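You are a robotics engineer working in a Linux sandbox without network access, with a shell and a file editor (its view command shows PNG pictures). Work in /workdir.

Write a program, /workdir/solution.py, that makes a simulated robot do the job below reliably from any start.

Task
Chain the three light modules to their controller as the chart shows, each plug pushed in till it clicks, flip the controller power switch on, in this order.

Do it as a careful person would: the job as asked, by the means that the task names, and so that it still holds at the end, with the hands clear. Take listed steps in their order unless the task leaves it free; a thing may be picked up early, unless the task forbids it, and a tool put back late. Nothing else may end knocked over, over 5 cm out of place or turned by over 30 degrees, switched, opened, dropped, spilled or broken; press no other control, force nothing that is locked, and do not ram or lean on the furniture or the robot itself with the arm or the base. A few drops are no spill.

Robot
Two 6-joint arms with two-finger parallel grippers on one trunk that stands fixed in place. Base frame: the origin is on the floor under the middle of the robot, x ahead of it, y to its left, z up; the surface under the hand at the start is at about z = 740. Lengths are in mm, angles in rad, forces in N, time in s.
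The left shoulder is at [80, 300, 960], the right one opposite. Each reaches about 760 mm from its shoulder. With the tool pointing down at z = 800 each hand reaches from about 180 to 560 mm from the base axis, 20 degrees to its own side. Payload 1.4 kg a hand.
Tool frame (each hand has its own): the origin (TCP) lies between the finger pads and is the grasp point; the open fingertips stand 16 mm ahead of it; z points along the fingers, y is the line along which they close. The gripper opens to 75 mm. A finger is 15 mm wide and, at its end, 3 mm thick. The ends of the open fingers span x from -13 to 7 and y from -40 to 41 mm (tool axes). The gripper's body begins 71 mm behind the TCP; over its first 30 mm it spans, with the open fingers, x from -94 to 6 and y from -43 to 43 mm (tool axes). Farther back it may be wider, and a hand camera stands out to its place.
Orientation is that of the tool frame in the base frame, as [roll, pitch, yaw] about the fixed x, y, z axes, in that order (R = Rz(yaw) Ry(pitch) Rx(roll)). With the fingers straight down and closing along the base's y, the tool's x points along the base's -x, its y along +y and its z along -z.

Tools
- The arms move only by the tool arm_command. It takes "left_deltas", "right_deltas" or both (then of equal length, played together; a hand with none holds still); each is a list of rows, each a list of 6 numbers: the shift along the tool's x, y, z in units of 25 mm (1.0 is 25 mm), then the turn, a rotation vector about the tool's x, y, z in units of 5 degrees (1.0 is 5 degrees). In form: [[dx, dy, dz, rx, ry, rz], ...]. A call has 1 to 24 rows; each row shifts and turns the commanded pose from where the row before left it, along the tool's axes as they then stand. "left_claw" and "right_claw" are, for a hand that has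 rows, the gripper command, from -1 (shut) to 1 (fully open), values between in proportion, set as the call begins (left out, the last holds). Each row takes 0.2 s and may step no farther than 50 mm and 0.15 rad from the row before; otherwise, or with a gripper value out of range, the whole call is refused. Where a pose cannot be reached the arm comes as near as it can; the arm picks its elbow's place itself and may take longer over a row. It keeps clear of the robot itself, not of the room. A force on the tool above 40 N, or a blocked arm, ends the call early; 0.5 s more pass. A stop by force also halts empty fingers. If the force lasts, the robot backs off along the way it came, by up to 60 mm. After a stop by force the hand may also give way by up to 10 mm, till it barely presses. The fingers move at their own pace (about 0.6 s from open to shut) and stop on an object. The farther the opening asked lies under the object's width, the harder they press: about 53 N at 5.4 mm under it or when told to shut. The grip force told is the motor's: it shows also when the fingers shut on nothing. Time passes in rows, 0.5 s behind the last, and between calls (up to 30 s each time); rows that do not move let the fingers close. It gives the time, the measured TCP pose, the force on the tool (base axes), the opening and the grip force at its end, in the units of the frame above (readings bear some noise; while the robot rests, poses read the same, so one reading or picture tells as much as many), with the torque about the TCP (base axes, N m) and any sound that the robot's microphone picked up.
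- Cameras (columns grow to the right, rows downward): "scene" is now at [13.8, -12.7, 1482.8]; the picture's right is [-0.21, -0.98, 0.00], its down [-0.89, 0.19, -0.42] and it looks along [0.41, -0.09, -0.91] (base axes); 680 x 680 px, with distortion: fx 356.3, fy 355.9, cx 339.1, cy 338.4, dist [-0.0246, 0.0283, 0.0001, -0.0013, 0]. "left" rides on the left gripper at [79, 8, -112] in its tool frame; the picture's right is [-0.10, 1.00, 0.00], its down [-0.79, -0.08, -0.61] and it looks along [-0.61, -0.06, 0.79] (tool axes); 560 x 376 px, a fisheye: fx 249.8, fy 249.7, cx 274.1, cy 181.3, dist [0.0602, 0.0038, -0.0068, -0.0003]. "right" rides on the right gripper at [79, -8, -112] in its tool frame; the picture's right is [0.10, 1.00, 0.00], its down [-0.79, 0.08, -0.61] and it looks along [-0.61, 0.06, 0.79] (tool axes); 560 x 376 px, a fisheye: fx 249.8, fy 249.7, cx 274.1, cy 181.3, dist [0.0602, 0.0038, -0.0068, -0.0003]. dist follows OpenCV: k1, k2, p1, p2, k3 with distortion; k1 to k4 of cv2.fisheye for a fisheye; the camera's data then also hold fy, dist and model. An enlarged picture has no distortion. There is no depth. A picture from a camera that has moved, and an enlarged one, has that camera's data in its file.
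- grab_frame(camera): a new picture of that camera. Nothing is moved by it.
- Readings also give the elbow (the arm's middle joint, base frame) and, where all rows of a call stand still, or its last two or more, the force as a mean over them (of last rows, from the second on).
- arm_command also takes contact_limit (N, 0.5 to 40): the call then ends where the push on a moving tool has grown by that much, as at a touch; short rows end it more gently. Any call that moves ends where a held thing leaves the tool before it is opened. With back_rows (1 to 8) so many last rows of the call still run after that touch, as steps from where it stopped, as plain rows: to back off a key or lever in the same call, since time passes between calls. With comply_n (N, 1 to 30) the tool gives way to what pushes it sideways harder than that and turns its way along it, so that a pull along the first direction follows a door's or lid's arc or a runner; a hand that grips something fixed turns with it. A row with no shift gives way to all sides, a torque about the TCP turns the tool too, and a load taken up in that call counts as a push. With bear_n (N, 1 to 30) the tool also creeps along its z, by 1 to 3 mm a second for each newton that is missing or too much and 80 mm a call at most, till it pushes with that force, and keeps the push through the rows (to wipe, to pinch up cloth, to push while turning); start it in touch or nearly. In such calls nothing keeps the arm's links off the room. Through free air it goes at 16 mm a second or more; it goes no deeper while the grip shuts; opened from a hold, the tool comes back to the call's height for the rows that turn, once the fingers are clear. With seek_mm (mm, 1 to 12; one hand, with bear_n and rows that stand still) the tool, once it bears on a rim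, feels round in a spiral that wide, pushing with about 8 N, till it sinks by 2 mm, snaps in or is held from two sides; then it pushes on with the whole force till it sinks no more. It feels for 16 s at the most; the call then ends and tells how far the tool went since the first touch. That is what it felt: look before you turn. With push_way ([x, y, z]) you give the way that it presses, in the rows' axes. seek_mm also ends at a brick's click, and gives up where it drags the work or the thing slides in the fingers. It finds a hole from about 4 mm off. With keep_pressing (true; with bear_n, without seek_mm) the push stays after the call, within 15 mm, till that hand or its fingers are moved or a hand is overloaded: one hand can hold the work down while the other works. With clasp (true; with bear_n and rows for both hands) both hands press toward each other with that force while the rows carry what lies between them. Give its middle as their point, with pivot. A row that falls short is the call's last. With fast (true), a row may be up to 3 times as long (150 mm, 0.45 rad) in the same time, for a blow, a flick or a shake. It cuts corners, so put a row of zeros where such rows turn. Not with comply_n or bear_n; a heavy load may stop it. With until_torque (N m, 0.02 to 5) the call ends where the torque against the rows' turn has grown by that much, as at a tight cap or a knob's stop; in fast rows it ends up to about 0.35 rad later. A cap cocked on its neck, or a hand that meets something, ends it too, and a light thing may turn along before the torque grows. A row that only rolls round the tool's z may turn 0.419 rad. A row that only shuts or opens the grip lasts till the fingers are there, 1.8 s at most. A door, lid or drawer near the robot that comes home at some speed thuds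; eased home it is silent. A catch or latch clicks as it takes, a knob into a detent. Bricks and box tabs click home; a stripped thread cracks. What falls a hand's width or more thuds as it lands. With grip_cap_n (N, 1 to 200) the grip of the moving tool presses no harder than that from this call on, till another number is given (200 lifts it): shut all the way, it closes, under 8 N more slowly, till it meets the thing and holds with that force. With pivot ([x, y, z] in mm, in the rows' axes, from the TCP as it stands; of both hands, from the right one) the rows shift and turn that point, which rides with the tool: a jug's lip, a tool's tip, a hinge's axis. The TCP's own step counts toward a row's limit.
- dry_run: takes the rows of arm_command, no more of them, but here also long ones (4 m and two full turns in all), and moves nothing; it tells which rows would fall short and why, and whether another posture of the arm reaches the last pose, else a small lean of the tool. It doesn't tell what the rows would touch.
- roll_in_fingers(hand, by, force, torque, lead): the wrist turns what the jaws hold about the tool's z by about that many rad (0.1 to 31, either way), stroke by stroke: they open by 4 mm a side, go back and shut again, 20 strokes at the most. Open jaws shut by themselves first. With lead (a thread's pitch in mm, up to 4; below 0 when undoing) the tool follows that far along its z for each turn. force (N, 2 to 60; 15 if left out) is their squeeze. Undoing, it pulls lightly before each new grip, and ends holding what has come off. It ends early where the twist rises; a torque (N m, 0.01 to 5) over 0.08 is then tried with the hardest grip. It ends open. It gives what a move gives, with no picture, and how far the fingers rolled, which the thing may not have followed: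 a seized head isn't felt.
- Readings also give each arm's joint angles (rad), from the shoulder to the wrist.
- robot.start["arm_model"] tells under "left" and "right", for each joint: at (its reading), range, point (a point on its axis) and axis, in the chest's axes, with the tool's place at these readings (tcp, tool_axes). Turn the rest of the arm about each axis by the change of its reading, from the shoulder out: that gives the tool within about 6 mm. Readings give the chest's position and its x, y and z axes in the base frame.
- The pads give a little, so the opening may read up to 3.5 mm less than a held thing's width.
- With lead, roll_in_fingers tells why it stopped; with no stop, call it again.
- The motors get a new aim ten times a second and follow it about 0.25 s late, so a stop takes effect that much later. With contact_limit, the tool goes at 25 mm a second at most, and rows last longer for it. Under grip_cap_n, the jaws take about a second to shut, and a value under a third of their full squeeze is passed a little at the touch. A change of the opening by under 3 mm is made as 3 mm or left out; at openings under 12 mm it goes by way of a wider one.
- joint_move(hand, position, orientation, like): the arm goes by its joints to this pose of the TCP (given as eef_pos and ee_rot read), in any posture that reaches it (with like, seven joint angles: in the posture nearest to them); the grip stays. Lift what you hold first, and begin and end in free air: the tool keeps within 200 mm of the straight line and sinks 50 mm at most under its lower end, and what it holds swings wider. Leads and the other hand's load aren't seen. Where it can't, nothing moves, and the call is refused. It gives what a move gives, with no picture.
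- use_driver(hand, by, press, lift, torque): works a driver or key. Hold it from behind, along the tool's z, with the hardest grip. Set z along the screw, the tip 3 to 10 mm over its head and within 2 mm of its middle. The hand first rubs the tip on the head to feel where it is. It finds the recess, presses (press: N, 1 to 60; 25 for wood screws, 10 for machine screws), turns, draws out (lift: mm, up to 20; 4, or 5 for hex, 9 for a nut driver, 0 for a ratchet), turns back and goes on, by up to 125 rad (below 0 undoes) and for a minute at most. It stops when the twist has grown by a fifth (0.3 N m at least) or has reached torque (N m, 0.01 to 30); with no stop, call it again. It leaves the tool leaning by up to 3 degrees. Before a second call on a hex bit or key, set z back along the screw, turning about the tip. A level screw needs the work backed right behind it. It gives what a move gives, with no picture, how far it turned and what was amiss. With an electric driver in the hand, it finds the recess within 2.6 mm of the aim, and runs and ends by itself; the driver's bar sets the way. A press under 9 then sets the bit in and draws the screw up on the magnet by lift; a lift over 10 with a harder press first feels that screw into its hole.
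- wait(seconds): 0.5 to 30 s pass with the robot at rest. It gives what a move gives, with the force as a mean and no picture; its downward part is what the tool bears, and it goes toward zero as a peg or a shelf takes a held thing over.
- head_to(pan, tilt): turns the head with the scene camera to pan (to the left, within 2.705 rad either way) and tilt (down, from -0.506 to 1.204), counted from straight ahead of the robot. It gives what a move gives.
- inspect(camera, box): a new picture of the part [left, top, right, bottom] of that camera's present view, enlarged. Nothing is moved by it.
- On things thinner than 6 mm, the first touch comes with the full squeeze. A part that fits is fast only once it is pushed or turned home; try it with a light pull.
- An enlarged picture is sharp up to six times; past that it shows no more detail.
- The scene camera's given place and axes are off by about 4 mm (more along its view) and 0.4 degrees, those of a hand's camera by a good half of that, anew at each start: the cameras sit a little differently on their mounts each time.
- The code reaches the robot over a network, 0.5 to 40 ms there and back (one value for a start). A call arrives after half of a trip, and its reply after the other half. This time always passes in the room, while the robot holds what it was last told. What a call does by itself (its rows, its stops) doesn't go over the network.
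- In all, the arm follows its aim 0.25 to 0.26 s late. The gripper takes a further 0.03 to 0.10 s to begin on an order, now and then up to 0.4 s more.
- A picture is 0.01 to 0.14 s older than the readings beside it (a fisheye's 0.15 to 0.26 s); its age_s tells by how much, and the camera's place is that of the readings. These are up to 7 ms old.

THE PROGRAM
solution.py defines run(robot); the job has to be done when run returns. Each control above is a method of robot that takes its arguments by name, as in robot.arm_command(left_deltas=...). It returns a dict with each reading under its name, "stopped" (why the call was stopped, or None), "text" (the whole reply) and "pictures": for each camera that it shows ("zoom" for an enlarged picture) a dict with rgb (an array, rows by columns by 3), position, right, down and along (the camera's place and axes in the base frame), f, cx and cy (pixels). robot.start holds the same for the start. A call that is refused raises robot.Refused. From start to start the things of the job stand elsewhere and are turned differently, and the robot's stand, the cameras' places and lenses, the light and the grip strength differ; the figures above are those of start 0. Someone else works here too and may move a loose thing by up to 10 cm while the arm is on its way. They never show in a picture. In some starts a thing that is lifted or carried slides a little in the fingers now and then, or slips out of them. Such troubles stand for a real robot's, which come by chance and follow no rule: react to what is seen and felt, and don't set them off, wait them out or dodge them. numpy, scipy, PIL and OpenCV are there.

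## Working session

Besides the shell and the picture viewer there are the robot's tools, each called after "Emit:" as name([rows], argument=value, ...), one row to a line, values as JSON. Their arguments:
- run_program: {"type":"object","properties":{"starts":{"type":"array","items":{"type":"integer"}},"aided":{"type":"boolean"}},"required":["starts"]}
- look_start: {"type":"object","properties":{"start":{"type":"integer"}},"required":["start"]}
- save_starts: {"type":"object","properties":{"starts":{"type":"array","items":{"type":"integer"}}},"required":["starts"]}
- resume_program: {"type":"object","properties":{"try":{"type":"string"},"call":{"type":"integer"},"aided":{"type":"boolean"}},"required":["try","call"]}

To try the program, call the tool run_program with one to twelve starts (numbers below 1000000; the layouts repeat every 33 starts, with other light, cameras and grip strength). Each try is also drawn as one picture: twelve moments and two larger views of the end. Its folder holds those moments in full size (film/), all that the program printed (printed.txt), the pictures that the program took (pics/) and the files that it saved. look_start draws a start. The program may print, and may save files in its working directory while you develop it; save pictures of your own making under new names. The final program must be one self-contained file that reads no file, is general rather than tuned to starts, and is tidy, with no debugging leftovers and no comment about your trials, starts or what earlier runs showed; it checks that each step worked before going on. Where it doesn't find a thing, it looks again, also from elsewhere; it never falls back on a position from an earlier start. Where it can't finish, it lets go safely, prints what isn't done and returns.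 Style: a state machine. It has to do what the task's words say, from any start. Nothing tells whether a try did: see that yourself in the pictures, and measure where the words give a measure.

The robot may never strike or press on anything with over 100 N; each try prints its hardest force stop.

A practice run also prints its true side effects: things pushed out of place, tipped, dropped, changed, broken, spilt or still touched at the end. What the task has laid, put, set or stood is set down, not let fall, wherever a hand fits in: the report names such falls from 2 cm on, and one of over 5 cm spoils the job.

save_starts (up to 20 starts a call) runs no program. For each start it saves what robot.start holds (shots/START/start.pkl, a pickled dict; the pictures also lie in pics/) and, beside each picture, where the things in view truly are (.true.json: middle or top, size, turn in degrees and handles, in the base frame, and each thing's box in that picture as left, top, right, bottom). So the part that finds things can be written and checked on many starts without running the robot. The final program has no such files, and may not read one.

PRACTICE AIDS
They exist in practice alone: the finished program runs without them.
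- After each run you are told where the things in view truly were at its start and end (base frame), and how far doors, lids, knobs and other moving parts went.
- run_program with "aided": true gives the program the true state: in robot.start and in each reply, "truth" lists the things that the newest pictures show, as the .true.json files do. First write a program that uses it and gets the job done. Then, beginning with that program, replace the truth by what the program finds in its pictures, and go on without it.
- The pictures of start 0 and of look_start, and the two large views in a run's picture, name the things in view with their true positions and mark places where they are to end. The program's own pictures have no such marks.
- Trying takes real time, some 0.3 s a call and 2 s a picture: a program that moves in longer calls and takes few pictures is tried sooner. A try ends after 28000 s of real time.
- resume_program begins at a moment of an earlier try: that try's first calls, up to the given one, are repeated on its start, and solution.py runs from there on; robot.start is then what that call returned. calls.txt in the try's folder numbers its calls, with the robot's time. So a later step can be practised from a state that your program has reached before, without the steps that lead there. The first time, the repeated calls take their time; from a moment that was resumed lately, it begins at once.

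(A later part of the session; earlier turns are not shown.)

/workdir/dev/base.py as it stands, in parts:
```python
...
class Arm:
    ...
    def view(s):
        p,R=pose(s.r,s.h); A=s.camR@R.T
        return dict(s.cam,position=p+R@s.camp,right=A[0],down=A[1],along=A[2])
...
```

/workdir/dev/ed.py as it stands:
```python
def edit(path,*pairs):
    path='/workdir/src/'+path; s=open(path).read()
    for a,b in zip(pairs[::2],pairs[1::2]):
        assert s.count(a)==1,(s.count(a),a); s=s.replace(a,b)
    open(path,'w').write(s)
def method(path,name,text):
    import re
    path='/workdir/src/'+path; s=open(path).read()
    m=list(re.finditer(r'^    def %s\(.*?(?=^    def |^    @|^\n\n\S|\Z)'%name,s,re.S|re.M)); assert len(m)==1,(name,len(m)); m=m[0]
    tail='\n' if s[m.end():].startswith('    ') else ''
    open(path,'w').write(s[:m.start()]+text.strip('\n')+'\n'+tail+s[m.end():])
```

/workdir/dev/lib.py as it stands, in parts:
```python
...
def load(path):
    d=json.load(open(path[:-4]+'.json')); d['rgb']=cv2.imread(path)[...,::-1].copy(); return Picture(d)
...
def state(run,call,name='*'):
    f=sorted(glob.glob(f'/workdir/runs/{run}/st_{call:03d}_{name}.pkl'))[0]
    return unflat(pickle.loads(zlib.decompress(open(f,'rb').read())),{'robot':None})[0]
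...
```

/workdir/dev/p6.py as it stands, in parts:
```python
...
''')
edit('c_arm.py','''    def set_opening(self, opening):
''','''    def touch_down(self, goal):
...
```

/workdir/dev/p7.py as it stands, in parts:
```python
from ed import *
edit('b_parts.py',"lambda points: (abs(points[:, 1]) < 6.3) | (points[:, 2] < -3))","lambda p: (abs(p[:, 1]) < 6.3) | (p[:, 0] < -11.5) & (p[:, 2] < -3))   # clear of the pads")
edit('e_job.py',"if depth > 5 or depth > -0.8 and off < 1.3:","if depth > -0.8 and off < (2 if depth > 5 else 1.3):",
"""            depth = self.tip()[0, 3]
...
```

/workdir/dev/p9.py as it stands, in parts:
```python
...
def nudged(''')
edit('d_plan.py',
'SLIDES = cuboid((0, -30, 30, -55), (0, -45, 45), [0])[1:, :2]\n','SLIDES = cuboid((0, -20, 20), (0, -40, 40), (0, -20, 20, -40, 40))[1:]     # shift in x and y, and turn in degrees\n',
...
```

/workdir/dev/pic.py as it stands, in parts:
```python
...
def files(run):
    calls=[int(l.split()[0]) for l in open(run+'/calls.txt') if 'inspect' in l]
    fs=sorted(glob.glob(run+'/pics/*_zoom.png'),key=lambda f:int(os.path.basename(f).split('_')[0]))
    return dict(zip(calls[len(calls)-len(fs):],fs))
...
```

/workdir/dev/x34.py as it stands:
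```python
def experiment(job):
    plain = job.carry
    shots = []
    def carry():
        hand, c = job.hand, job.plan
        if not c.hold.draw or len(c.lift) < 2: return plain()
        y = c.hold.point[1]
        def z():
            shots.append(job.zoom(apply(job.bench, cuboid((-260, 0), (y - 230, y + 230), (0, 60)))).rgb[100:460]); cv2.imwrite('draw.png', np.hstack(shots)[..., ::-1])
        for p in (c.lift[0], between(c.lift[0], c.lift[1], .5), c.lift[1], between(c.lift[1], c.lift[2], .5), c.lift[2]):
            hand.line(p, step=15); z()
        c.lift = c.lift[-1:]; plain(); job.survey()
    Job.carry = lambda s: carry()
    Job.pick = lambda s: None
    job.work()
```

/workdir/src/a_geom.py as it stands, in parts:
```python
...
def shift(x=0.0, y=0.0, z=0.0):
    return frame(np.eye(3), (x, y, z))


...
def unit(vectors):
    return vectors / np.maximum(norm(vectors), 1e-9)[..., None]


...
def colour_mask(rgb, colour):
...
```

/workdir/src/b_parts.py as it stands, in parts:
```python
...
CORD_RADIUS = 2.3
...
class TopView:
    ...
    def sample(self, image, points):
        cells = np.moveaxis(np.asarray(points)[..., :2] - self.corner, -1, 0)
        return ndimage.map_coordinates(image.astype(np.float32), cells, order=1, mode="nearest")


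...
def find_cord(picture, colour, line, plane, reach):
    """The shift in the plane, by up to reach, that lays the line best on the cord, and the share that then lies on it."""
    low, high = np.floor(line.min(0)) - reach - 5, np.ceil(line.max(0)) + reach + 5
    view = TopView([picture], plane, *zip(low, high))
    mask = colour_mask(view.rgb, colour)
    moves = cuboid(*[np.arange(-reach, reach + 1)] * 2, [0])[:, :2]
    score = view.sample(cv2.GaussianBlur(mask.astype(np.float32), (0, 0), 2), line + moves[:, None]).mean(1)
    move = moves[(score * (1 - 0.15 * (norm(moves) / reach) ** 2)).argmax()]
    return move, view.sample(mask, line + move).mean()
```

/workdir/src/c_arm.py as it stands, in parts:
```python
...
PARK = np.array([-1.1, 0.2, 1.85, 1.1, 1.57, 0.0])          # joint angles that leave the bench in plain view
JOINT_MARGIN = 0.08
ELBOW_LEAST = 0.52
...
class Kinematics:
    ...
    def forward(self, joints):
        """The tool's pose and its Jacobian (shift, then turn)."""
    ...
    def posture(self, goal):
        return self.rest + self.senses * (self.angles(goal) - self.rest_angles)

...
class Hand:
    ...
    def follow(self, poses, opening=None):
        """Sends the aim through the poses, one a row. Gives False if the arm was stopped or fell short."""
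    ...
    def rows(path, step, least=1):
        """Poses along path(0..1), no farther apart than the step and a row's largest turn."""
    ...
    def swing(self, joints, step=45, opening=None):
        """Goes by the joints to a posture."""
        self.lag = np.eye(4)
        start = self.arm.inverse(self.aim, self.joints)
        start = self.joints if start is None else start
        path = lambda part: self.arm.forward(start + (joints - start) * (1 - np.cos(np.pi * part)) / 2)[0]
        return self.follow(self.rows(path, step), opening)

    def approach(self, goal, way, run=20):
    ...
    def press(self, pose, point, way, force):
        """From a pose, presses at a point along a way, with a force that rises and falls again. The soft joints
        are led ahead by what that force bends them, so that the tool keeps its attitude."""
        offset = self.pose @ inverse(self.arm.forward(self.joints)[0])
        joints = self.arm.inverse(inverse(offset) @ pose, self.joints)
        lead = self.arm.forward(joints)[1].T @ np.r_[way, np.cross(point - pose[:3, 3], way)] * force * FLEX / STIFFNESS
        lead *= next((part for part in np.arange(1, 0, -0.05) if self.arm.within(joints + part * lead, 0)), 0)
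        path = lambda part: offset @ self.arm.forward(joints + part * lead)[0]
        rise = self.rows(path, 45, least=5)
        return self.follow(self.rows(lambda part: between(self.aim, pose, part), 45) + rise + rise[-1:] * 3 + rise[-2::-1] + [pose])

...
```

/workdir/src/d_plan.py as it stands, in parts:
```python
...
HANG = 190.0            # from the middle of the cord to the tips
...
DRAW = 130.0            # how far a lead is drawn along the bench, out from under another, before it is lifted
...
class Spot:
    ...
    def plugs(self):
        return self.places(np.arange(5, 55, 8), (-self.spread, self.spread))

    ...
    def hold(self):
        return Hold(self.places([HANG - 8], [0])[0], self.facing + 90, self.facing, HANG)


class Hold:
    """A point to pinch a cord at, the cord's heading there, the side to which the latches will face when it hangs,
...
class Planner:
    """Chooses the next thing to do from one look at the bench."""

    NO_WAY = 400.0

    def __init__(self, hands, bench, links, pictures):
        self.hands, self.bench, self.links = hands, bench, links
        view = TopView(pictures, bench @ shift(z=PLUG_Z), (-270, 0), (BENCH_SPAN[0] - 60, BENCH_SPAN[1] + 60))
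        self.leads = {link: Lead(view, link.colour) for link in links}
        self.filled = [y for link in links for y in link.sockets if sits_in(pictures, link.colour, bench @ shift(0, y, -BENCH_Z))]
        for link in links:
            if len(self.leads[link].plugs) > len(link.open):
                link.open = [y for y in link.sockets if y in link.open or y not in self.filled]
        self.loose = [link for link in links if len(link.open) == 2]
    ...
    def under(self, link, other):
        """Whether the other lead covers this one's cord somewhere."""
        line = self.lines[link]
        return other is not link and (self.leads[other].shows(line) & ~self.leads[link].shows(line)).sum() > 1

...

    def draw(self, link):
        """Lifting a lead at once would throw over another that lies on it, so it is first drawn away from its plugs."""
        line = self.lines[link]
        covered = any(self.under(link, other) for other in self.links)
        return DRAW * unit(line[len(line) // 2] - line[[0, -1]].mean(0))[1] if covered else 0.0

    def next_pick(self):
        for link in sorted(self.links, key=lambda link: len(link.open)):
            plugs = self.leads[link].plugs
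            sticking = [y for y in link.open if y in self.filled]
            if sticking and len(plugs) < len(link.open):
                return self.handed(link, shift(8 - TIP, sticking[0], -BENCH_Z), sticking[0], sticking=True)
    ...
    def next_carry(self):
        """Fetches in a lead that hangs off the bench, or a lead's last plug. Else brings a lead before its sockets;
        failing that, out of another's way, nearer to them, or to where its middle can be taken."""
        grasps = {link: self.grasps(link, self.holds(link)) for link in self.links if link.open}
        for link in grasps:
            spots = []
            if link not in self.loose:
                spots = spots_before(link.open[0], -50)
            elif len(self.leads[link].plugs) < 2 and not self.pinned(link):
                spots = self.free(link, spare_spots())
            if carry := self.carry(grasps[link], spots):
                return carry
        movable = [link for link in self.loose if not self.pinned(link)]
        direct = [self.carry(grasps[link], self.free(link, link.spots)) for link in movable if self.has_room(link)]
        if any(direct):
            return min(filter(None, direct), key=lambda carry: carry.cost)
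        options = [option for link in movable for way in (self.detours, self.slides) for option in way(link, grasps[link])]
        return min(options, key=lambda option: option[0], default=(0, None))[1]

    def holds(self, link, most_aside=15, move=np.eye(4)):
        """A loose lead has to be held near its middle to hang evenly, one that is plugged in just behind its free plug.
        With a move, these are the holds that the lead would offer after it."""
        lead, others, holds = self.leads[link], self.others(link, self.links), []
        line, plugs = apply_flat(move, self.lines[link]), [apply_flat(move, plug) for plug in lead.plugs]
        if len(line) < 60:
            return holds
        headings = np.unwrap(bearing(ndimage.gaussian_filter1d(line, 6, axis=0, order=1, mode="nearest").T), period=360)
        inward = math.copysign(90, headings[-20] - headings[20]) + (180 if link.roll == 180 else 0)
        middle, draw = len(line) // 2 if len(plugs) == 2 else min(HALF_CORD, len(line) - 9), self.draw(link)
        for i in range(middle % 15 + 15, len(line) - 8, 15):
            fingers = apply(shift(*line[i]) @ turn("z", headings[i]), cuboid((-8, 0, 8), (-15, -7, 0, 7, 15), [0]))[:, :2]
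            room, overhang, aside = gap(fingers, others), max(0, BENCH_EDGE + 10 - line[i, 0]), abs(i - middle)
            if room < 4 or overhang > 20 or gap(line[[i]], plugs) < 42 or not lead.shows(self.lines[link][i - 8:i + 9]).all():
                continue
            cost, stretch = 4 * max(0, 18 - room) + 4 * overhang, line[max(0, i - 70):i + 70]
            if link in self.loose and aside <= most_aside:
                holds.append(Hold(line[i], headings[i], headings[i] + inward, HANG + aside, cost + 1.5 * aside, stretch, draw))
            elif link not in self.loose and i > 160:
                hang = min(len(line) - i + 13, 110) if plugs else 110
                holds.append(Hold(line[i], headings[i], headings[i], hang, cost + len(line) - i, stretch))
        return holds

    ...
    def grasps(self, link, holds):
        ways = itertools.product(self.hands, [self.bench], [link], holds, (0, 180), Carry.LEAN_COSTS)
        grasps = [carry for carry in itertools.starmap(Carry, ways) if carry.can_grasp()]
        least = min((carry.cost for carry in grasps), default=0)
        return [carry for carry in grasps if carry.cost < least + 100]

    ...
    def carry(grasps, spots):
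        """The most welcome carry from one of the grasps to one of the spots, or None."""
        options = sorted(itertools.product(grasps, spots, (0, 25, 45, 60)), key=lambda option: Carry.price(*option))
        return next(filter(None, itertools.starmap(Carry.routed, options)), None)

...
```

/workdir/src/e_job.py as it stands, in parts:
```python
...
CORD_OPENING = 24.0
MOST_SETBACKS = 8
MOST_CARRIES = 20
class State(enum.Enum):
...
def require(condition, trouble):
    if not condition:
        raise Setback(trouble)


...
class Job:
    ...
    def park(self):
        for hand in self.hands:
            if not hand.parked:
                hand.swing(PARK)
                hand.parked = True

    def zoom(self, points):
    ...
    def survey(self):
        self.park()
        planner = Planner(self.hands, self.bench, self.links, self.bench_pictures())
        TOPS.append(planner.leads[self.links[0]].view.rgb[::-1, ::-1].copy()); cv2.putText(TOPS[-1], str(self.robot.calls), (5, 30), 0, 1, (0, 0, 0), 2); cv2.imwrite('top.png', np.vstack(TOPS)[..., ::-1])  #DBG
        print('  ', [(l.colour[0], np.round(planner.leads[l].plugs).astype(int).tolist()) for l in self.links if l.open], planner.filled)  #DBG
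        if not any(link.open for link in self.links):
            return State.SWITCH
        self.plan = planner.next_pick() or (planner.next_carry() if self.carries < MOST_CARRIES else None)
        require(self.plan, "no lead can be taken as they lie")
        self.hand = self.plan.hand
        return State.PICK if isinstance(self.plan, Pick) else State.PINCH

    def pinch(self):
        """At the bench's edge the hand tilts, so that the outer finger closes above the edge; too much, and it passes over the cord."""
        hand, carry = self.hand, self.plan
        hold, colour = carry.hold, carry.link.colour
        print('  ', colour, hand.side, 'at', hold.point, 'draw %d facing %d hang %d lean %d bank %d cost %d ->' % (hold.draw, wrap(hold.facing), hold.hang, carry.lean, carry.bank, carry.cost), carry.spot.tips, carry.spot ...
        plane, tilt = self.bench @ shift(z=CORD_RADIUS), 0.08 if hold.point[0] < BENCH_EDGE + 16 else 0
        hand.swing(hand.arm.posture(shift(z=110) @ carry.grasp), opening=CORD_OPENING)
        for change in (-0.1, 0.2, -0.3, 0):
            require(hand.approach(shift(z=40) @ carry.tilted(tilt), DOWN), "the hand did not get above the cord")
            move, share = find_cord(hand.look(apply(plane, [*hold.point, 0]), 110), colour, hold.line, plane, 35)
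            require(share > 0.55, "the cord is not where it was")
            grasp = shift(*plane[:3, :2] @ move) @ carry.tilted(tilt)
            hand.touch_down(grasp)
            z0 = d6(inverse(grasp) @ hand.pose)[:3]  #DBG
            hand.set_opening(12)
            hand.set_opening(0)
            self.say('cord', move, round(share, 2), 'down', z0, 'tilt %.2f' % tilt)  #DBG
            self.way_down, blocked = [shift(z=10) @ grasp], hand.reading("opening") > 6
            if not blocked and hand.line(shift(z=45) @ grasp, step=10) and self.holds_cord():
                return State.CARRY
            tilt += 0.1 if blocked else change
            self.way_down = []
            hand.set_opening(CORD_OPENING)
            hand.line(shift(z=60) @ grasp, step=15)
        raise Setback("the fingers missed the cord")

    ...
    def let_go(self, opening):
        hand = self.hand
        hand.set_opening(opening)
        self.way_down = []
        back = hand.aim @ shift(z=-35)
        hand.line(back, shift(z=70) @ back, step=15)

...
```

```bash
cd /workdir/dev && python3 - <<'E'
from ed import *
edit('b_parts.py','''    """The shift in the plane, by up to reach, that lays the line best on the cord, and the share that then lies on it."""
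''','''    """The shift in the plane, by up to reach, that lays the line best on the cord, and the share that then lies on it.
    The dark fingers may hide up to half of it."""
''','''    mask = colour_mask(view.rgb, colour)
    moves =''','''    mask, brightness = colour_mask(view.rgb, colour), view.rgb.max(2)
    hidden = (brightness < 0.5 * np.percentile(brightness, 80)) & ~mask
    moves =''','''(0, 0), 2), line + moves[:, None]).mean(1)
''','''(0, 0), 2) + 0.25 * hidden, line + moves[:, None]).mean(1)
''','''    return move, view.sample(mask, line + move).mean()
''','''    return move, view.sample(mask, line + move).mean() / max(0.5, 1 - view.sample(hidden, line + move).mean())
''')
edit('c_arm.py','''        """Goes by the joints to a posture."""
''','''        """Goes by the joints to a posture, in an arch over the rail."""
''','''        path = lambda part: self.arm.forward(start + (joints - start) * (1 - np.cos(np.pi * part)) / 2)[0]
        return self.follow(self.rows(path, step), opening)
''','''
        def path(part):
            return self.arm.forward(start + (joints - start) * (1 - np.cos(np.pi * part)) / 2 + ARCH * np.sin(np.pi * part))[0]

        return self.follow(self.rows(path, step), opening)
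''','''JOINT_MARGIN =''','''ARCH = np.array([0, -0.3, 0, 0, 0, 0])                      # raises the arm in the middle of a swing
JOINT_MARGIN =''','''        path = lambda part: offset @ self.arm.forward(joints + part * lead)[0]
        rise = self.rows(path, 45, least=5)
''','''        rise = self.rows(lambda part: offset @ self.arm.forward(joints + part * lead)[0], 45, least=5)
''')
edit('e_job.py','''            if not hand.parked:
                hand.swing(PARK)
                hand.parked = True
''','''            hand.parked = hand.parked or any(hand.swing(PARK) for _ in range(3))
            require(hand.parked, f"the {hand.side} arm did not get out of the way")
''','shift(z=110) @ carry.grasp','shift(z=70) @ carry.grasp',
'''hand.line(back, shift(z=70) @ back, step=15)''','''hand.line(back, shift(z=40) @ back, step=15)''',
'''            return State.SWITCH
''','''            return State.FINISH if self.switched_on else State.SWITCH
''','MOST_SETBACKS = 8','MOST_SETBACKS = 12')
edit('d_plan.py','''    def draw(self, link):
        """Lifting a lead at once would throw over another that lies on it, so it is first drawn away from its plugs."""
        line = self.lines[link]
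        covered = any(self.under(link, other) for other in self.links)
        return DRAW * unit(line[len(line) // 2] - line[[0, -1]].mean(0))[1] if covered else 0.0
''','''    def draw(self, link):
        """Lifting a lead at once would throw over another that lies on it, so it is first drawn away from its plugs."""
        line = self.lines[link]
        covered = any(self.under(link, other) for other in self.links)
        return DRAW * unit(line[len(line) // 2] - line[[0, -1]].mean(0))[1] if covered else 0.0

    def snags(self, link, point):
        """Whether drawing the lead by a point would wind it round one that lies on it, not being inside that one's bow."""
        return any(cv2.pointPolygonTest(self.lines[other].astype(np.float32), point.tolist(), True) < 10
                   for other in self.loose if self.under(link, other))
''','''                holds.append(Hold(line[i], headings[i], headings[i] + inward, HANG + aside, cost + 1.5 * aside, stretch, draw))
''','''                cost += 1.5 * aside + (self.AWKWARD if most_aside < 20 and self.snags(link, line[i]) else 0)
                holds.append(Hold(line[i], headings[i], headings[i] + inward, HANG + aside, cost, stretch, draw))
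''','''    NO_WAY = 400.0
''','''    NO_WAY = 400.0
    AWKWARD = 300.0
''','''        if any(direct):
            return min(filter(None, direct), key=lambda carry: carry.cost)
        options = [option for link in movable for way in (self.detours, self.slides) for option in way(link, grasps[link])]
''','''        options = [(carry.cost, carry) for carry in direct if carry]
        if all(cost > self.AWKWARD for cost, _ in options):
            options += [option for link in movable for way in (self.detours, self.slides) for option in way(link, grasps[link])]
''')
E
sed -i 's/^KEY=.yaw./KEY="yaw"/' o12.py; time OMP_NUM_THREADS=1 python3 o12.py 23 13 15 17 21 31 2 6 16 25 32; cat > t16.py <<'E'
exec(open('lib.py').read())
for f in sorted(glob.glob('/workdir/runs/03[135]_*/st_*_PINCH.pkl')):
    run=f.split('/')[-2]; c=int(os.path.basename(f)[3:6]); job=state(run,c,'PINCH'); F=files('/workdir/runs/'+run)
    k=min(x for x in F if x>c); m,s=find_cord(load(F[k]),job.plan.link.colour,job.plan.hold.line,job.bench@shift(z=CORD_RADIUS),35)
    print(m.astype(int),round(s,2),end=' | ')
E
python3 t16.py; echo; grep -h "cord \[" ../runs/03[135]_*/printed.txt | sed 's/ down.*//; s/ *cord //' | tr '\n' '|'
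```

```text
13c y<b b<y r<y ; yR a15 DRAW-114 b25>-685; bR b45>-260; [b]; rR SLIDE a60 l0 -74,37 t-40; rR b25>-460; [r]; yR a15 b45>-57; [y] T3
13d y<b b<y r<y ; yR SLIDE a15 l0 65,-60 t20; yR DRAW-128 b25>-615; bR b45>-260; [b]; rR SLIDE a60 l0 -74,37 t-40; rR b25>-460; [r]; yR a15 b45>-57; [y] T5
15c y<b b<y ; rR a15 l22 b0>-650; yR SLIDE a30 l0 20,-40 t0; yR DRAW-128 b25>-57/30; [y]; bR l10 b25>-260; [b]; rR b25>-460; [r] T4
15d y<b b<y ; rR a15 l22 b0>-650; yR SLIDE a30 l0 20,-40 t0; yR DRAW-128 b25>-57/30; [y]; bR l10 b25>-260; [b]; rR b25>-460; [r] T5
17c y<b b<y ; rR b25>-650; yR DRAW-129 b25>-57/30; [y]; bR l10 b25>-260; [b]; rR b0>-460; [r] T4
17d y<b b<y ; rR b25>-650; yR DRAW-129 b25>-57/30; [y]; bR l10 b25>-260; [b]; rR b0>-460; [r] T4
21c y<b b<y ; rR b25>-650; yR SLIDE a15 l22 -68,-29 t-20; yR DRAW-114 b60>-57/30; [y]; bR l10 b25>-260; [b]; rR b25>-460; [r] T5
21d y<b b<y ; rR b25>-650; yR SLIDE a15 l22 -68,-29 t-20; yR DRAW-114 l10 b25>-57/30; [y]; bR l10 b25>-260; [b]; rR b25>-460; [r] T6
31c y<b b<y ; rR a15 l-22 b25>-615; yR DRAW-128 l10 b25>-57/30; [y]; bR l10 b25>-260; [b]; rR b25>-460; [r] T3
31d y<b b<y ; rR a15 l-22 b25>-615; yR DRAW-128 l10 b25>-57/30; [y]; bR l10 b25>-260; [b]; rR b25>-460; [r] T4
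2c y<b b<y ; rR b25>-545; yR a15 DRAW-126 l10 b25>-57/30; [y]; bR l10 b25>-260; [b]; [r] T4
2d y<b b<y ; rR b25>-545; yR a15 DRAW-126 l10 b25>-57/30; [y]; bR l10 b25>-260; [b]; [r] T4
6c y<b b<y ; rL SLIDE a45 l10 -70,46 t-40; rR l-22 b25>-685; yR SLIDE a30 l0 27,-49 t20; yR a15 DRAW-128 l10 b25>-107/30; [y]; bR l10 b25>-260; [b]; rR b0>-460; [r] T6
6d y<b b<y ; rL SLIDE a45 l10 -70,46 t-40; rR l-22 b25>-685; yR SLIDE a30 l0 0,-40 t0; yR DRAW-128 b45>-57/30; [y]; bR l10 b25>-260; [b]; rR b0>-460; [r] T6
16c y<b b<y ; yR DRAW-129 l22 b0>-615; bR l10 b25>-260; [b]; rR SLIDE a60 l0 -82,52 t-40; rR b25>-460; [r]; yR b60>-57/15; [y] T4
16d y<b b<y ; yR a15 DRAW-129 l22 b0>-615; bR l10 b25>-260; [b]; rR SLIDE a60 l0 -82,52 t-40; rR b25>-460; [r]; yR b60>-57/15; [y] T4
25c y<b b<y ; rR b25>-650; yR a15 DRAW-118 l10 b25>-57/30; [y]; bR l10 b25>-260; [b]; rR b0>-460; [r] T4
25d y<b b<y ; rR b25>-650; bL DRAW126 l-22 b0>155; rR b0>-460; [r]; yR b25>-57/30; [y]; bL l10 b45>-260; [b] T5
32c y<b b<y ; rL SLIDE a15 l22 -95,-20 t-40; rR b25>-650; yR SLIDE a75 l0 -20,-40 t0; yR DRAW-129 l10 b25>-57/30; [y]; bR l10 b25>-260; [b]; rR b25>-460; [r] T6
32d y<b b<y ; rL SLIDE a15 l22 -95,-20 t-40; rR b25>-650; yR SLIDE a75 l0 -20,-40 t0; yR DRAW-129 l10 b25>-57/30; [y]; bR l10 b25>-260; [b]; rR b25>-460; [r] T6
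[-2 -6] 0.88 | [ 1 -2] 1.0 | [ 7 -2] 1.0 | [-2 -8] 0.99 | [11 13] 0.82 | [14 -7] 1.0 | [6 4] 0.91 | [  1 -20] 0.99 | [-7  2] 0.98 | [-5  4] 1.0 | [ 2 -1] 1.0 | [3 7] 1.0 | [18  3] 0.92 | [11 -1] 1.0 | [14 -1] 0.99 | [ 5 -9] 1.0 | [9 0] 1.0 | [ 6 -7] 0.99 | [  7 -13] 1.0 | [ 9 -2] 1.0 | [14 11] 0.97 | [17  1] 0.99 | [25 -8] 0.85 | [  2 -26] 1.0 | [-5 -4] 0.99 | [  1 -27] 0.82 | [-9 -7] 0.99 | [-5 -8] 1.0 | [ -5 -10] 1.0 | [ -5 -10] 1.0 | [ -4 -10] 1.0 | [ -4 -10] 1.0 | [ -4 -11] 1.0 | [ -4 -11] 1.0 | [-5 -9] 1.0 | [-5 -7] 0.99 | [9 3] 1.0 | [12  3] 0.99 | [10  6] 1.0 | [11 -4] 0.99 | [5 2] 1.0 | [2 2] 0.99 | [-2 -1] 0.99 | [0 2] 1.0 | [5 0] 1.0 | [2 5] 1.0 | [-3 -3] 0.99 | [-2 -4] 1.0 | [ 0 -3] 1.0 | [-1 -3] 1.0 | [ 0 -2] 1.0 | [ 0 -3] 1.0 | [-1 -1] 1.0 | [ 5 -6] 0.95 | [ 4 -7] 1.0 | [ 1 -8] 0.85 | [ 4 -9] 0.99 | [ 3 -1] 0.99 | [-5  1] 0.94 | [4 0] 1.0 | [3 0] 0.95 | [10 -1] 0.94 | [ 1 -6] 0.99 | [-6  0] 1.0 | [ -2 -14] 0.98 | [0 3] 1.0 | [-12  -8] 0.94 | [ -2 -11] 0.96 | [ -3 -12] 0.99 | [-1 -3] 0.9 | [-5  1] 0.81 | [ 4 -4] 0.91 | [3 4] 1.0 | [2 1] 0.95 | [ 1 -2] 0.96 | [-1  8] 0.99 | [3 5] 1.0 | [  3 -11] 0.99 | [-2 -6] 0.92 | [-14  32] 0.83 | [-19  26] 0.95 | 
[-2. -6.] 0.83|[ 1. -2.] 1.0|[ 7. -2.] 1.0|[-2. -8.] 0.88|[11. 13.] 0.74|[14. -7.] 1.0|[6. 4.] 0.84|[  1. -21.] 0.78|[-7.  2.] 0.97|[-12.   3.] 0.73|[-5.  4.] 0.95|[ 2. -1.] 1.0|[3. 7.] 1.0|[18.  3.] 0.92|[11. -1.] 0.81|[14. -1.] 0.93|[ 5. -9.] 0.78|[9. 0.] 1.0|[ 6. -7.] 0.9|[  7. -13.] 0.96|[ 9. -2.] 1.0|[14. 11.] 0.97|[17.  1.] 0.99|[25. -9.] 0.84|[  2. -26.] 0.81|[-5. -4.] 0.95|[  1. -27.] 0.81|[-9. -7.] 0.9|[-5. -8.] 1.0|[ -5. -10.] 1.0|[ -5. -10.] 1.0|[ -4. -10.] 1.0|[ -4. -10.] 1.0|[ -4. -11.] 1.0|[ -4. -11.] 1.0|[-5. -9.] 1.0|[-5. -7.] 0.99|[9. 3.] 0.84|[12.  3.] 0.93|[10.  6.] 1.0|[11. -4.] 0.83|[5. 2.] 0.87|[2.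 2.] 0.85|[-2. -1.] 0.86|[0. 2.] 0.93|[6. 0.] 0.86|[2. 5.] 0.85|[-3. -3.] 0.76|[-2. -4.] 0.9|[ 0. -3.] 1.0|[-1. -3.] 0.91|[ 0. -2.] 0.93|[ 0. -3.] 1.0|[-1. -1.] 1.0|[ 5. -6.] 0.86|[ 4. -7.] 0.88|[ 1. -8.] 0.85|[ 4. -9.] 0.95|[ 3. -1.] 0.89|[-5.  1.] 0.76|[4. 0.] 1.0|[3. 0.] 0.77|[10. -1.] 0.79|[ 1. -6.] 0.77|[-6.  0.] 1.0|[ -2. -14.] 0.93|[0. 3.] 0.75|[-12.  -8.] 0.94|[ -2. -11.] 0.86|[ -3. -13.] 0.94|[-1. -3.] 0.8|[-5.  1.] 0.73|[ 4. -4.] 0.66|[3. 4.] 1.0|[2. 1.] 0.81|[ 1. -2.] 0.92|[-1.  8.] 0.86|[3. 5.] 0.85|[  3. -11.] 0.93|[-1. -6.] 0.86|
real	0m53.998s
user	1m37.809s
sys	0m4.049s
```

```bash
cd /workdir && sed -i 's/colour, hold.line, plane, 35)/colour, hold.line, plane, 45)/' src/e_job.py && ./mk exp dev/x34.py
```

```text
1475 solution.py
```

Emit:
run_program(starts=[145,153,163,171,178,186], aided=true)

```text
start 145: the program ran to its end; ended at 149 s after 107 calls; force stops 0; side effects: none; picture: runs/036_start145/film.png
truly, at the start (base frame, mm): yellow patch lead middle [329.0, -143.0, 744.0]; yellow plug middle [353.0, -39.0, 747.0], turned -36.0 degrees; yellow plug middle [403.0, -87.0, 747.0], turned -21.0 degrees; blue patch lead middle [358.0, -229.0, 744.0]; blue plug middle [417.0, -321.0, 747.0], turned -175.0 degrees; blue plug middle [315.0, -322.0, 747.0], turned -173.0 degrees; red patch lead middle [413.0, 2.0, 749.0]; red plug middle [364.0, 47.0, 747.0], turned 16.0 degrees; red plug middle [460.0, 74.0, 747.0], turned 16.0 degrees; controller power switch middle [555.0, 170.0, 819.0], turned to -7.0 degrees (shut -7.0, open 7.0)
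truly, at the end (base frame, mm): yellow patch lead middle [333.0, -28.0, 743.0]; yellow plug middle [409.0, 41.0, 747.0], turned -80.0 degrees; yellow plug middle [433.0, -38.0, 747.0], turned -59.0 degrees; blue patch lead middle [340.0, -315.0, 743.0]; blue plug middle [430.0, -364.0, 747.0], turned -145.0 degrees; blue plug middle [368.0, -410.0, 747.0], turned -134.0 degrees; red patch lead middle [313.0, -600.0, 749.0]; red plug middle [348.0, -549.0, 747.0], turned -64.0 degrees; red plug middle [386.0, -603.0, 747.0], turned -40.0 degrees; controller power switch middle [555.0, 170.0, 819.0], turned to -7.0 degrees (shut -7.0, open 7.0)
truly, parts that move: controller power switch turns from -7 (shut) to 7 (open) degrees: -7 at the start, -7 to -7 on the way, -7 at the end

start 153: the program ran to its end; ended at 558 s after 502 calls; force stops 0; side effects: none; picture: runs/036_start153/film.png
truly, at the start (base frame, mm): yellow patch lead middle [476.0, -207.0, 745.0]; yellow plug middle [447.0, -114.0, 748.0], turned -14.0 degrees; yellow plug middle [527.0, -114.0, 747.0], turned -2.0 degrees; blue patch lead middle [392.0, -251.0, 744.0]; blue plug middle [445.0, -328.0, 748.0], turned -180.0 degrees; blue plug middle [379.0, -355.0, 747.0], turned -158.0 degrees; red patch lead middle [445.0, 0.0, 743.0]; red plug middle [417.0, 103.0, 747.0], turned -13.0 degrees; red plug middle [515.0, 80.0, 747.0], turned -13.0 degrees; controller power switch middle [605.0, 170.0, 819.0], turned to -7.0 degrees (shut -7.0, open 7.0)
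truly, at the end (base frame, mm): yellow patch lead middle [371.0, -255.0, 743.0]; yellow plug middle [352.0, -152.0, 747.0], turned -22.0 degrees; yellow plug middle [469.0, -190.0, 747.0], turned -31.0 degrees; blue patch lead middle [312.0, -263.0, 656.0]; blue plug middle [387.0, -329.0, 748.0], turned 143.0 degrees; blue plug middle [319.0, -268.0, 494.0], turned 140.0 degrees; red patch lead middle [400.0, -407.0, 743.0]; red plug middle [510.0, -422.0, 747.0], turned -132.0 degrees; red plug middle [415.0, -526.0, 747.0], turned -148.0 degrees; controller power switch middle [605.0, 170.0, 819.0], turned to -7.0 degrees (shut -7.0, open 7.0)
truly, parts that move: controller power switch turns from -7 (shut) to 7 (open) degrees: -7 at the start, -7 to -7 on the way, -7 at the end

start 163: the program ran to its end; ended at 106 s after 67 calls; force stops 0; side effects: none; picture: runs/036_start163/film.png
truly, at the start (base frame, mm): yellow patch lead middle [446.0, -207.0, 744.0]; yellow plug middle [379.0, -125.0, 748.0], turned 11.0 degrees; yellow plug middle [478.0, -105.0, 747.0], turned 10.0 degrees; blue patch lead middle [426.0, -216.0, 744.0]; blue plug middle [482.0, -307.0, 748.0], turned -176.0 degrees; blue plug middle [382.0, -312.0, 747.0], turned -176.0 degrees; red patch lead middle [463.0, 145.0, 743.0]; red plug middle [421.0, 243.0, 747.0], turned -5.0 degrees; red plug middle [521.0, 234.0, 747.0], turned -5.0 degrees; controller power switch middle [605.0, 170.0, 819.0], turned to -7.0 degrees (shut -7.0, open 7.0)
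truly, at the end (base frame, mm): yellow patch lead middle [409.0, -35.0, 743.0]; yellow plug middle [481.0, 39.0, 747.0], turned -72.0 degrees; yellow plug middle [506.0, -31.0, 747.0], turned -55.0 degrees; blue patch lead middle [489.0, -348.0, 743.0]; blue plug middle [428.0, -430.0, 747.0], turned 113.0 degrees; blue plug middle [378.0, -338.0, 747.0], turned 108.0 degrees; red patch lead middle [405.0, -500.0, 743.0]; red plug middle [486.0, -444.0, 747.0], turned -86.0 degrees; red plug middle [509.0, -528.0, 747.0], turned -80.0 degrees; controller power switch middle [605.0, 170.0, 819.0], turned to -7.0 degrees (shut -7.0, open 7.0)
truly, parts that move: controller power switch turns from -7 (shut) to 7 (open) degrees: -7 at the start, -7 to -7 on the way, -7 at the end

start 171: the program ran to its end; ended at 131 s after 79 calls; force stops 0; side effects: none; picture: runs/036_start171/film.png
truly, at the start (base frame, mm): yellow patch lead middle [397.0, -29.0, 745.0]; yellow plug middle [361.0, 70.0, 747.0], turned -10.0 degrees; yellow plug middle [461.0, 57.0, 747.0], turned -9.0 degrees; blue patch lead middle [401.0, -131.0, 743.0]; blue plug middle [432.0, -231.0, 747.0], turned 169.0 degrees; blue plug middle [333.0, -215.0, 747.0], turned 167.0 degrees; red patch lead middle [423.0, 189.0, 743.0]; red plug middle [330.0, 240.0, 747.0], turned 33.0 degrees; red plug middle [413.0, 295.0, 747.0], turned 33.0 degrees; controller power switch middle [555.0, 270.0, 819.0], turned to -7.0 degrees (shut -7.0, open 7.0)
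truly, at the end (base frame, mm): yellow patch lead middle [358.0, -405.0, 743.0]; yellow plug middle [445.0, -343.0, 747.0], turned -88.0 degrees; yellow plug middle [455.0, -452.0, 747.0], turned -85.0 degrees; blue patch lead middle [355.0, -59.0, 743.0]; blue plug middle [447.0, -3.0, 747.0], turned -88.0 degrees; blue plug middle [446.0, -84.0, 747.0], turned -71.0 degrees; red patch lead middle [423.0, 189.0, 743.0]; red plug middle [330.0, 240.0, 747.0], turned 33.0 degrees; red plug middle [413.0, 295.0, 747.0], turned 33.0 degrees; controller power switch middle [555.0, 270.0, 819.0], turned to -7.0 degrees (shut -7.0, open 7.0)
truly, parts that move: controller power switch turns from -7 (shut) to 7 (open) degrees: -7 at the start, -7 to -7 on the way, -7 at the end

start 178: the program ran to its end; ended at 147 s after 106 calls; force stops 0; side effects: none; picture: runs/036_start178/film.png
truly, at the start (base frame, mm): yellow patch lead middle [329.0, -143.0, 744.0]; yellow plug middle [353.0, -39.0, 747.0], turned -36.0 degrees; yellow plug middle [403.0, -87.0, 747.0], turned -21.0 degrees; blue patch lead middle [358.0, -229.0, 744.0]; blue plug middle [417.0, -321.0, 747.0], turned -175.0 degrees; blue plug middle [315.0, -322.0, 747.0], turned -173.0 degrees; red patch lead middle [413.0, 2.0, 749.0]; red plug middle [364.0, 47.0, 747.0], turned 16.0 degrees; red plug middle [460.0, 74.0, 747.0], turned 16.0 degrees; controller power switch middle [555.0, 170.0, 819.0], turned to -7.0 degrees (shut -7.0, open 7.0)
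truly, at the end (base frame, mm): yellow patch lead middle [353.0, -19.0, 743.0]; yellow plug middle [420.0, 63.0, 747.0], turned -68.0 degrees; yellow plug middle [453.0, -18.0, 747.0], turned -57.0 degrees; blue patch lead middle [413.0, -292.0, 743.0]; blue plug middle [449.0, -397.0, 747.0], turned 171.0 degrees; blue plug middle [329.0, -365.0, 747.0], turned 158.0 degrees; red patch lead middle [318.0, -428.0, 750.0]; red plug middle [360.0, -390.0, 747.0], turned -76.0 degrees; red plug middle [389.0, -435.0, 747.0], turned -44.0 degrees; controller power switch middle [555.0, 170.0, 819.0], turned to -7.0 degrees (shut -7.0, open 7.0)
truly, parts that move: controller power switch turns from -7 (shut) to 7 (open) degrees: -7 at the start, -7 to -7 on the way, -7 at the end

start 186: the program ran to its end; ended at 122 s after 85 calls; force stops 0; side effects: wj blue lead a on the floor; wj blue lead b on the floor; picture: runs/036_start186/film.png
truly, at the start (base frame, mm): yellow patch lead middle [476.0, -207.0, 745.0]; yellow plug middle [447.0, -114.0, 748.0], turned -14.0 degrees; yellow plug middle [527.0, -114.0, 747.0], turned -2.0 degrees; blue patch lead middle [392.0, -251.0, 744.0]; blue plug middle [445.0, -328.0, 748.0], turned -180.0 degrees; blue plug middle [379.0, -355.0, 747.0], turned -158.0 degrees; red patch lead middle [445.0, 0.0, 743.0]; red plug middle [417.0, 103.0, 747.0], turned -13.0 degrees; red plug middle [515.0, 80.0, 747.0], turned -13.0 degrees; controller power switch middle [605.0, 170.0, 819.0], turned to -7.0 degrees (shut -7.0, open 7.0); wiring chart middle [795.0, -92.0, 873.0], turned -92.0 degrees
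truly, at the end (base frame, mm): yellow patch lead middle [431.0, -93.0, 743.0]; yellow plug middle [403.0, 10.0, 747.0], turned -12.0 degrees; yellow plug middle [483.0, -12.0, 747.0], turned 3.0 degrees; blue patch lead middle [297.0, -493.0, 3.0]; blue plug middle [206.0, -428.0, 7.0], turned 29.0 degrees; blue plug middle [305.0, -392.0, 7.0], turned 28.0 degrees; red patch lead middle [393.0, -555.0, 743.0]; red plug middle [484.0, -502.0, 747.0], turned -90.0 degrees; red plug middle [488.0, -587.0, 747.0], turned -75.0 degrees; controller power switch middle [605.0, 170.0, 819.0], turned to -7.0 degrees (shut -7.0, open 7.0)
truly, parts that move: controller power switch turns from -7 (shut) to 7 (open) degrees: -7 at the start, -7 to -7 on the way, -7 at the end
```

```bash
cd /workdir && for s in 153 186 145 163 171 178; do echo == $s; grep -v "^ *$" runs/036_start$s/printed.txt | grep -E " at \[|^[a-z]|thud" | cut -c1-150 | head -9; done; python3 - <<'E'
import cv2,numpy as np
ims=[]
for r in (153,186,145,178,163,171):
    im=cv2.imread(f'/workdir/runs/036_start{r}/top.png'); im=np.vstack([im,np.zeros((2700,1200,3),np.uint8)])
    row=np.hstack([im[i*270:(i+1)*270,440:960] for i in ((1,2,3,4) if r!=171 else (0,1,2,3))]); cv2.putText(row,str(r),(5,260),0,0.8,(255,255,255),2); ims.append(row)
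cv2.imwrite('/workdir/v/m.png',cv2.resize(np.vstack(ims),None,fx=.85,fy=.85,interpolation=cv2.INTER_AREA))
ims=[cv2.imread(f'/workdir/runs/036_start{s}/draw.png')[:,:2800] for s in (153,186,163)]
cv2.imwrite('/workdir/v/m2.png',cv2.resize(np.vstack(ims),None,fx=.62,fy=.62,interpolation=cv2.INTER_AREA))
E
```

```text
== 153
   red right at [-125.  -159.9] draw 0 facing 76 hang 190 lean 0 bank 25 cost 7 -> [ -17. -650.] 0
   yellow right at [ -84.5 -372.9] draw -129 facing 95 hang 190 lean 22 bank 0 cost 59 -> [-67.4 -28.6] 979
   yellow right at [-131.4 -390.7] draw -127 facing 105 hang 205 lean 0 bank 0 cost 22 -> [-45.6 -28.6] 979
   red right at [-213.  -655.6] draw 0 facing 3 hang 190 lean 0 bank 0 cost 0 -> [ 3.4 49.5] 979
   red right at [-223.5 -611. ] draw 0 facing -10 hang 190 lean 0 bank 0 cost 30 -> [18.4 46.5] 979
   red right at [-217.4 -564.8] draw 0 facing -29 hang 190 lean 0 bank 0 cost 5 -> [31.5 39.3] 979
   red right at [-196.  -525.1] draw 0 facing -46 hang 190 lean 0 bank 0 cost 0 -> [41.3 28.4] 979
   red right at [-169.2 -499.2] draw 0 facing -44 hang 205 lean 0 bank 0 cost 22 -> [-36.5 -33.1] 1019
   red right at [-206.4 -516.5] draw 0 facing -40 hang 190 lean 0 bank 0 cost 0 -> [20.  0.] 999
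== 186
   red right at [-124.5 -159.9] draw 0 facing 76 hang 190 lean 0 bank 25 cost 7 -> [ -17. -650.] 0
   yellow right at [ -83.8 -369. ] draw -129 facing 91 hang 190 lean 22 bank 0 cost 64 -> [-67.3 -26. ] 979
   yellow right at [-140.4 -401. ] draw -120 facing 89 hang 205 lean 10 bank 25 cost 394 -> [-108.  -55.] 90
== 145
   red right at [ -92.3 -138. ] draw 0 facing 90 hang 205 lean 10 bank 25 cost 45 -> [ -17. -720.] 0
   yellow right at [-209.8 -297.1] draw -107 facing 47 hang 190 lean 0 bank 0 cost 17 -> [ 46.2 -60.6] 1019
   yellow right at [-188.1 -343.9] draw -128 facing 44 hang 220 lean 0 bank 0 cost 63 -> [ 20. -40.] 999
   yellow right at [-128.5 -399.8] draw -129 facing 98 hang 205 lean 10 bank 25 cost 90 -> [-44.  -57.5] 30
== 163
   red right at [-115.3  -13.4] draw 0 facing 69 hang 205 lean -22 bank 25 cost 70 -> [ -17. -615.] 0
   yellow right at [ -99.8 -368.3] draw -128 facing 100 hang 190 lean 10 bank 25 cost 85 -> [-44.  -57.5] 30
== 171
   yellow left at [-149.9 -265.7] draw 0 facing 29 hang 235 lean 0 bank 0 cost 67 -> [-36.1  26.1] 979
   yellow right at [-162.1 -262.1] draw 0 facing 55 hang 190 lean 0 bank 0 cost 0 -> [ -17. -615.] 0
   blue right at [ -95.4 -289. ] draw 0 facing -89 hang 190 lean 10 bank 25 cost 22 -> [ -17. -260.] 0
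== 178
   red right at [ -92.3 -138. ] draw 0 facing 90 hang 205 lean 10 bank 25 cost 45 -> [ -17. -545.] 0
   yellow right at [-209.4 -297.4] draw -107 facing 48 hang 190 lean 0 bank 0 cost 19 -> [ 46.1 -60.5] 1019
   yellow right at [-187.7 -337.4] draw -123 facing 30 hang 220 lean 0 bank 0 cost 45 -> [ 62.5 -55.9] 1019
   yellow right at [ -95.9 -406. ] draw -129 facing 87 hang 190 lean 10 bank 25 cost 74 -> [-44.  -57.5] 30[ WARN:0@0.445] global loadsave.cpp:275 findDecoder imread_('/workdir/runs/036_start153/draw.png'): can't open/read file: check file path/integrity
Traceback (most recent call last):
  File "<stdin>", line 7, in <module>
TypeError: 'NoneType' object is not subscriptable
```

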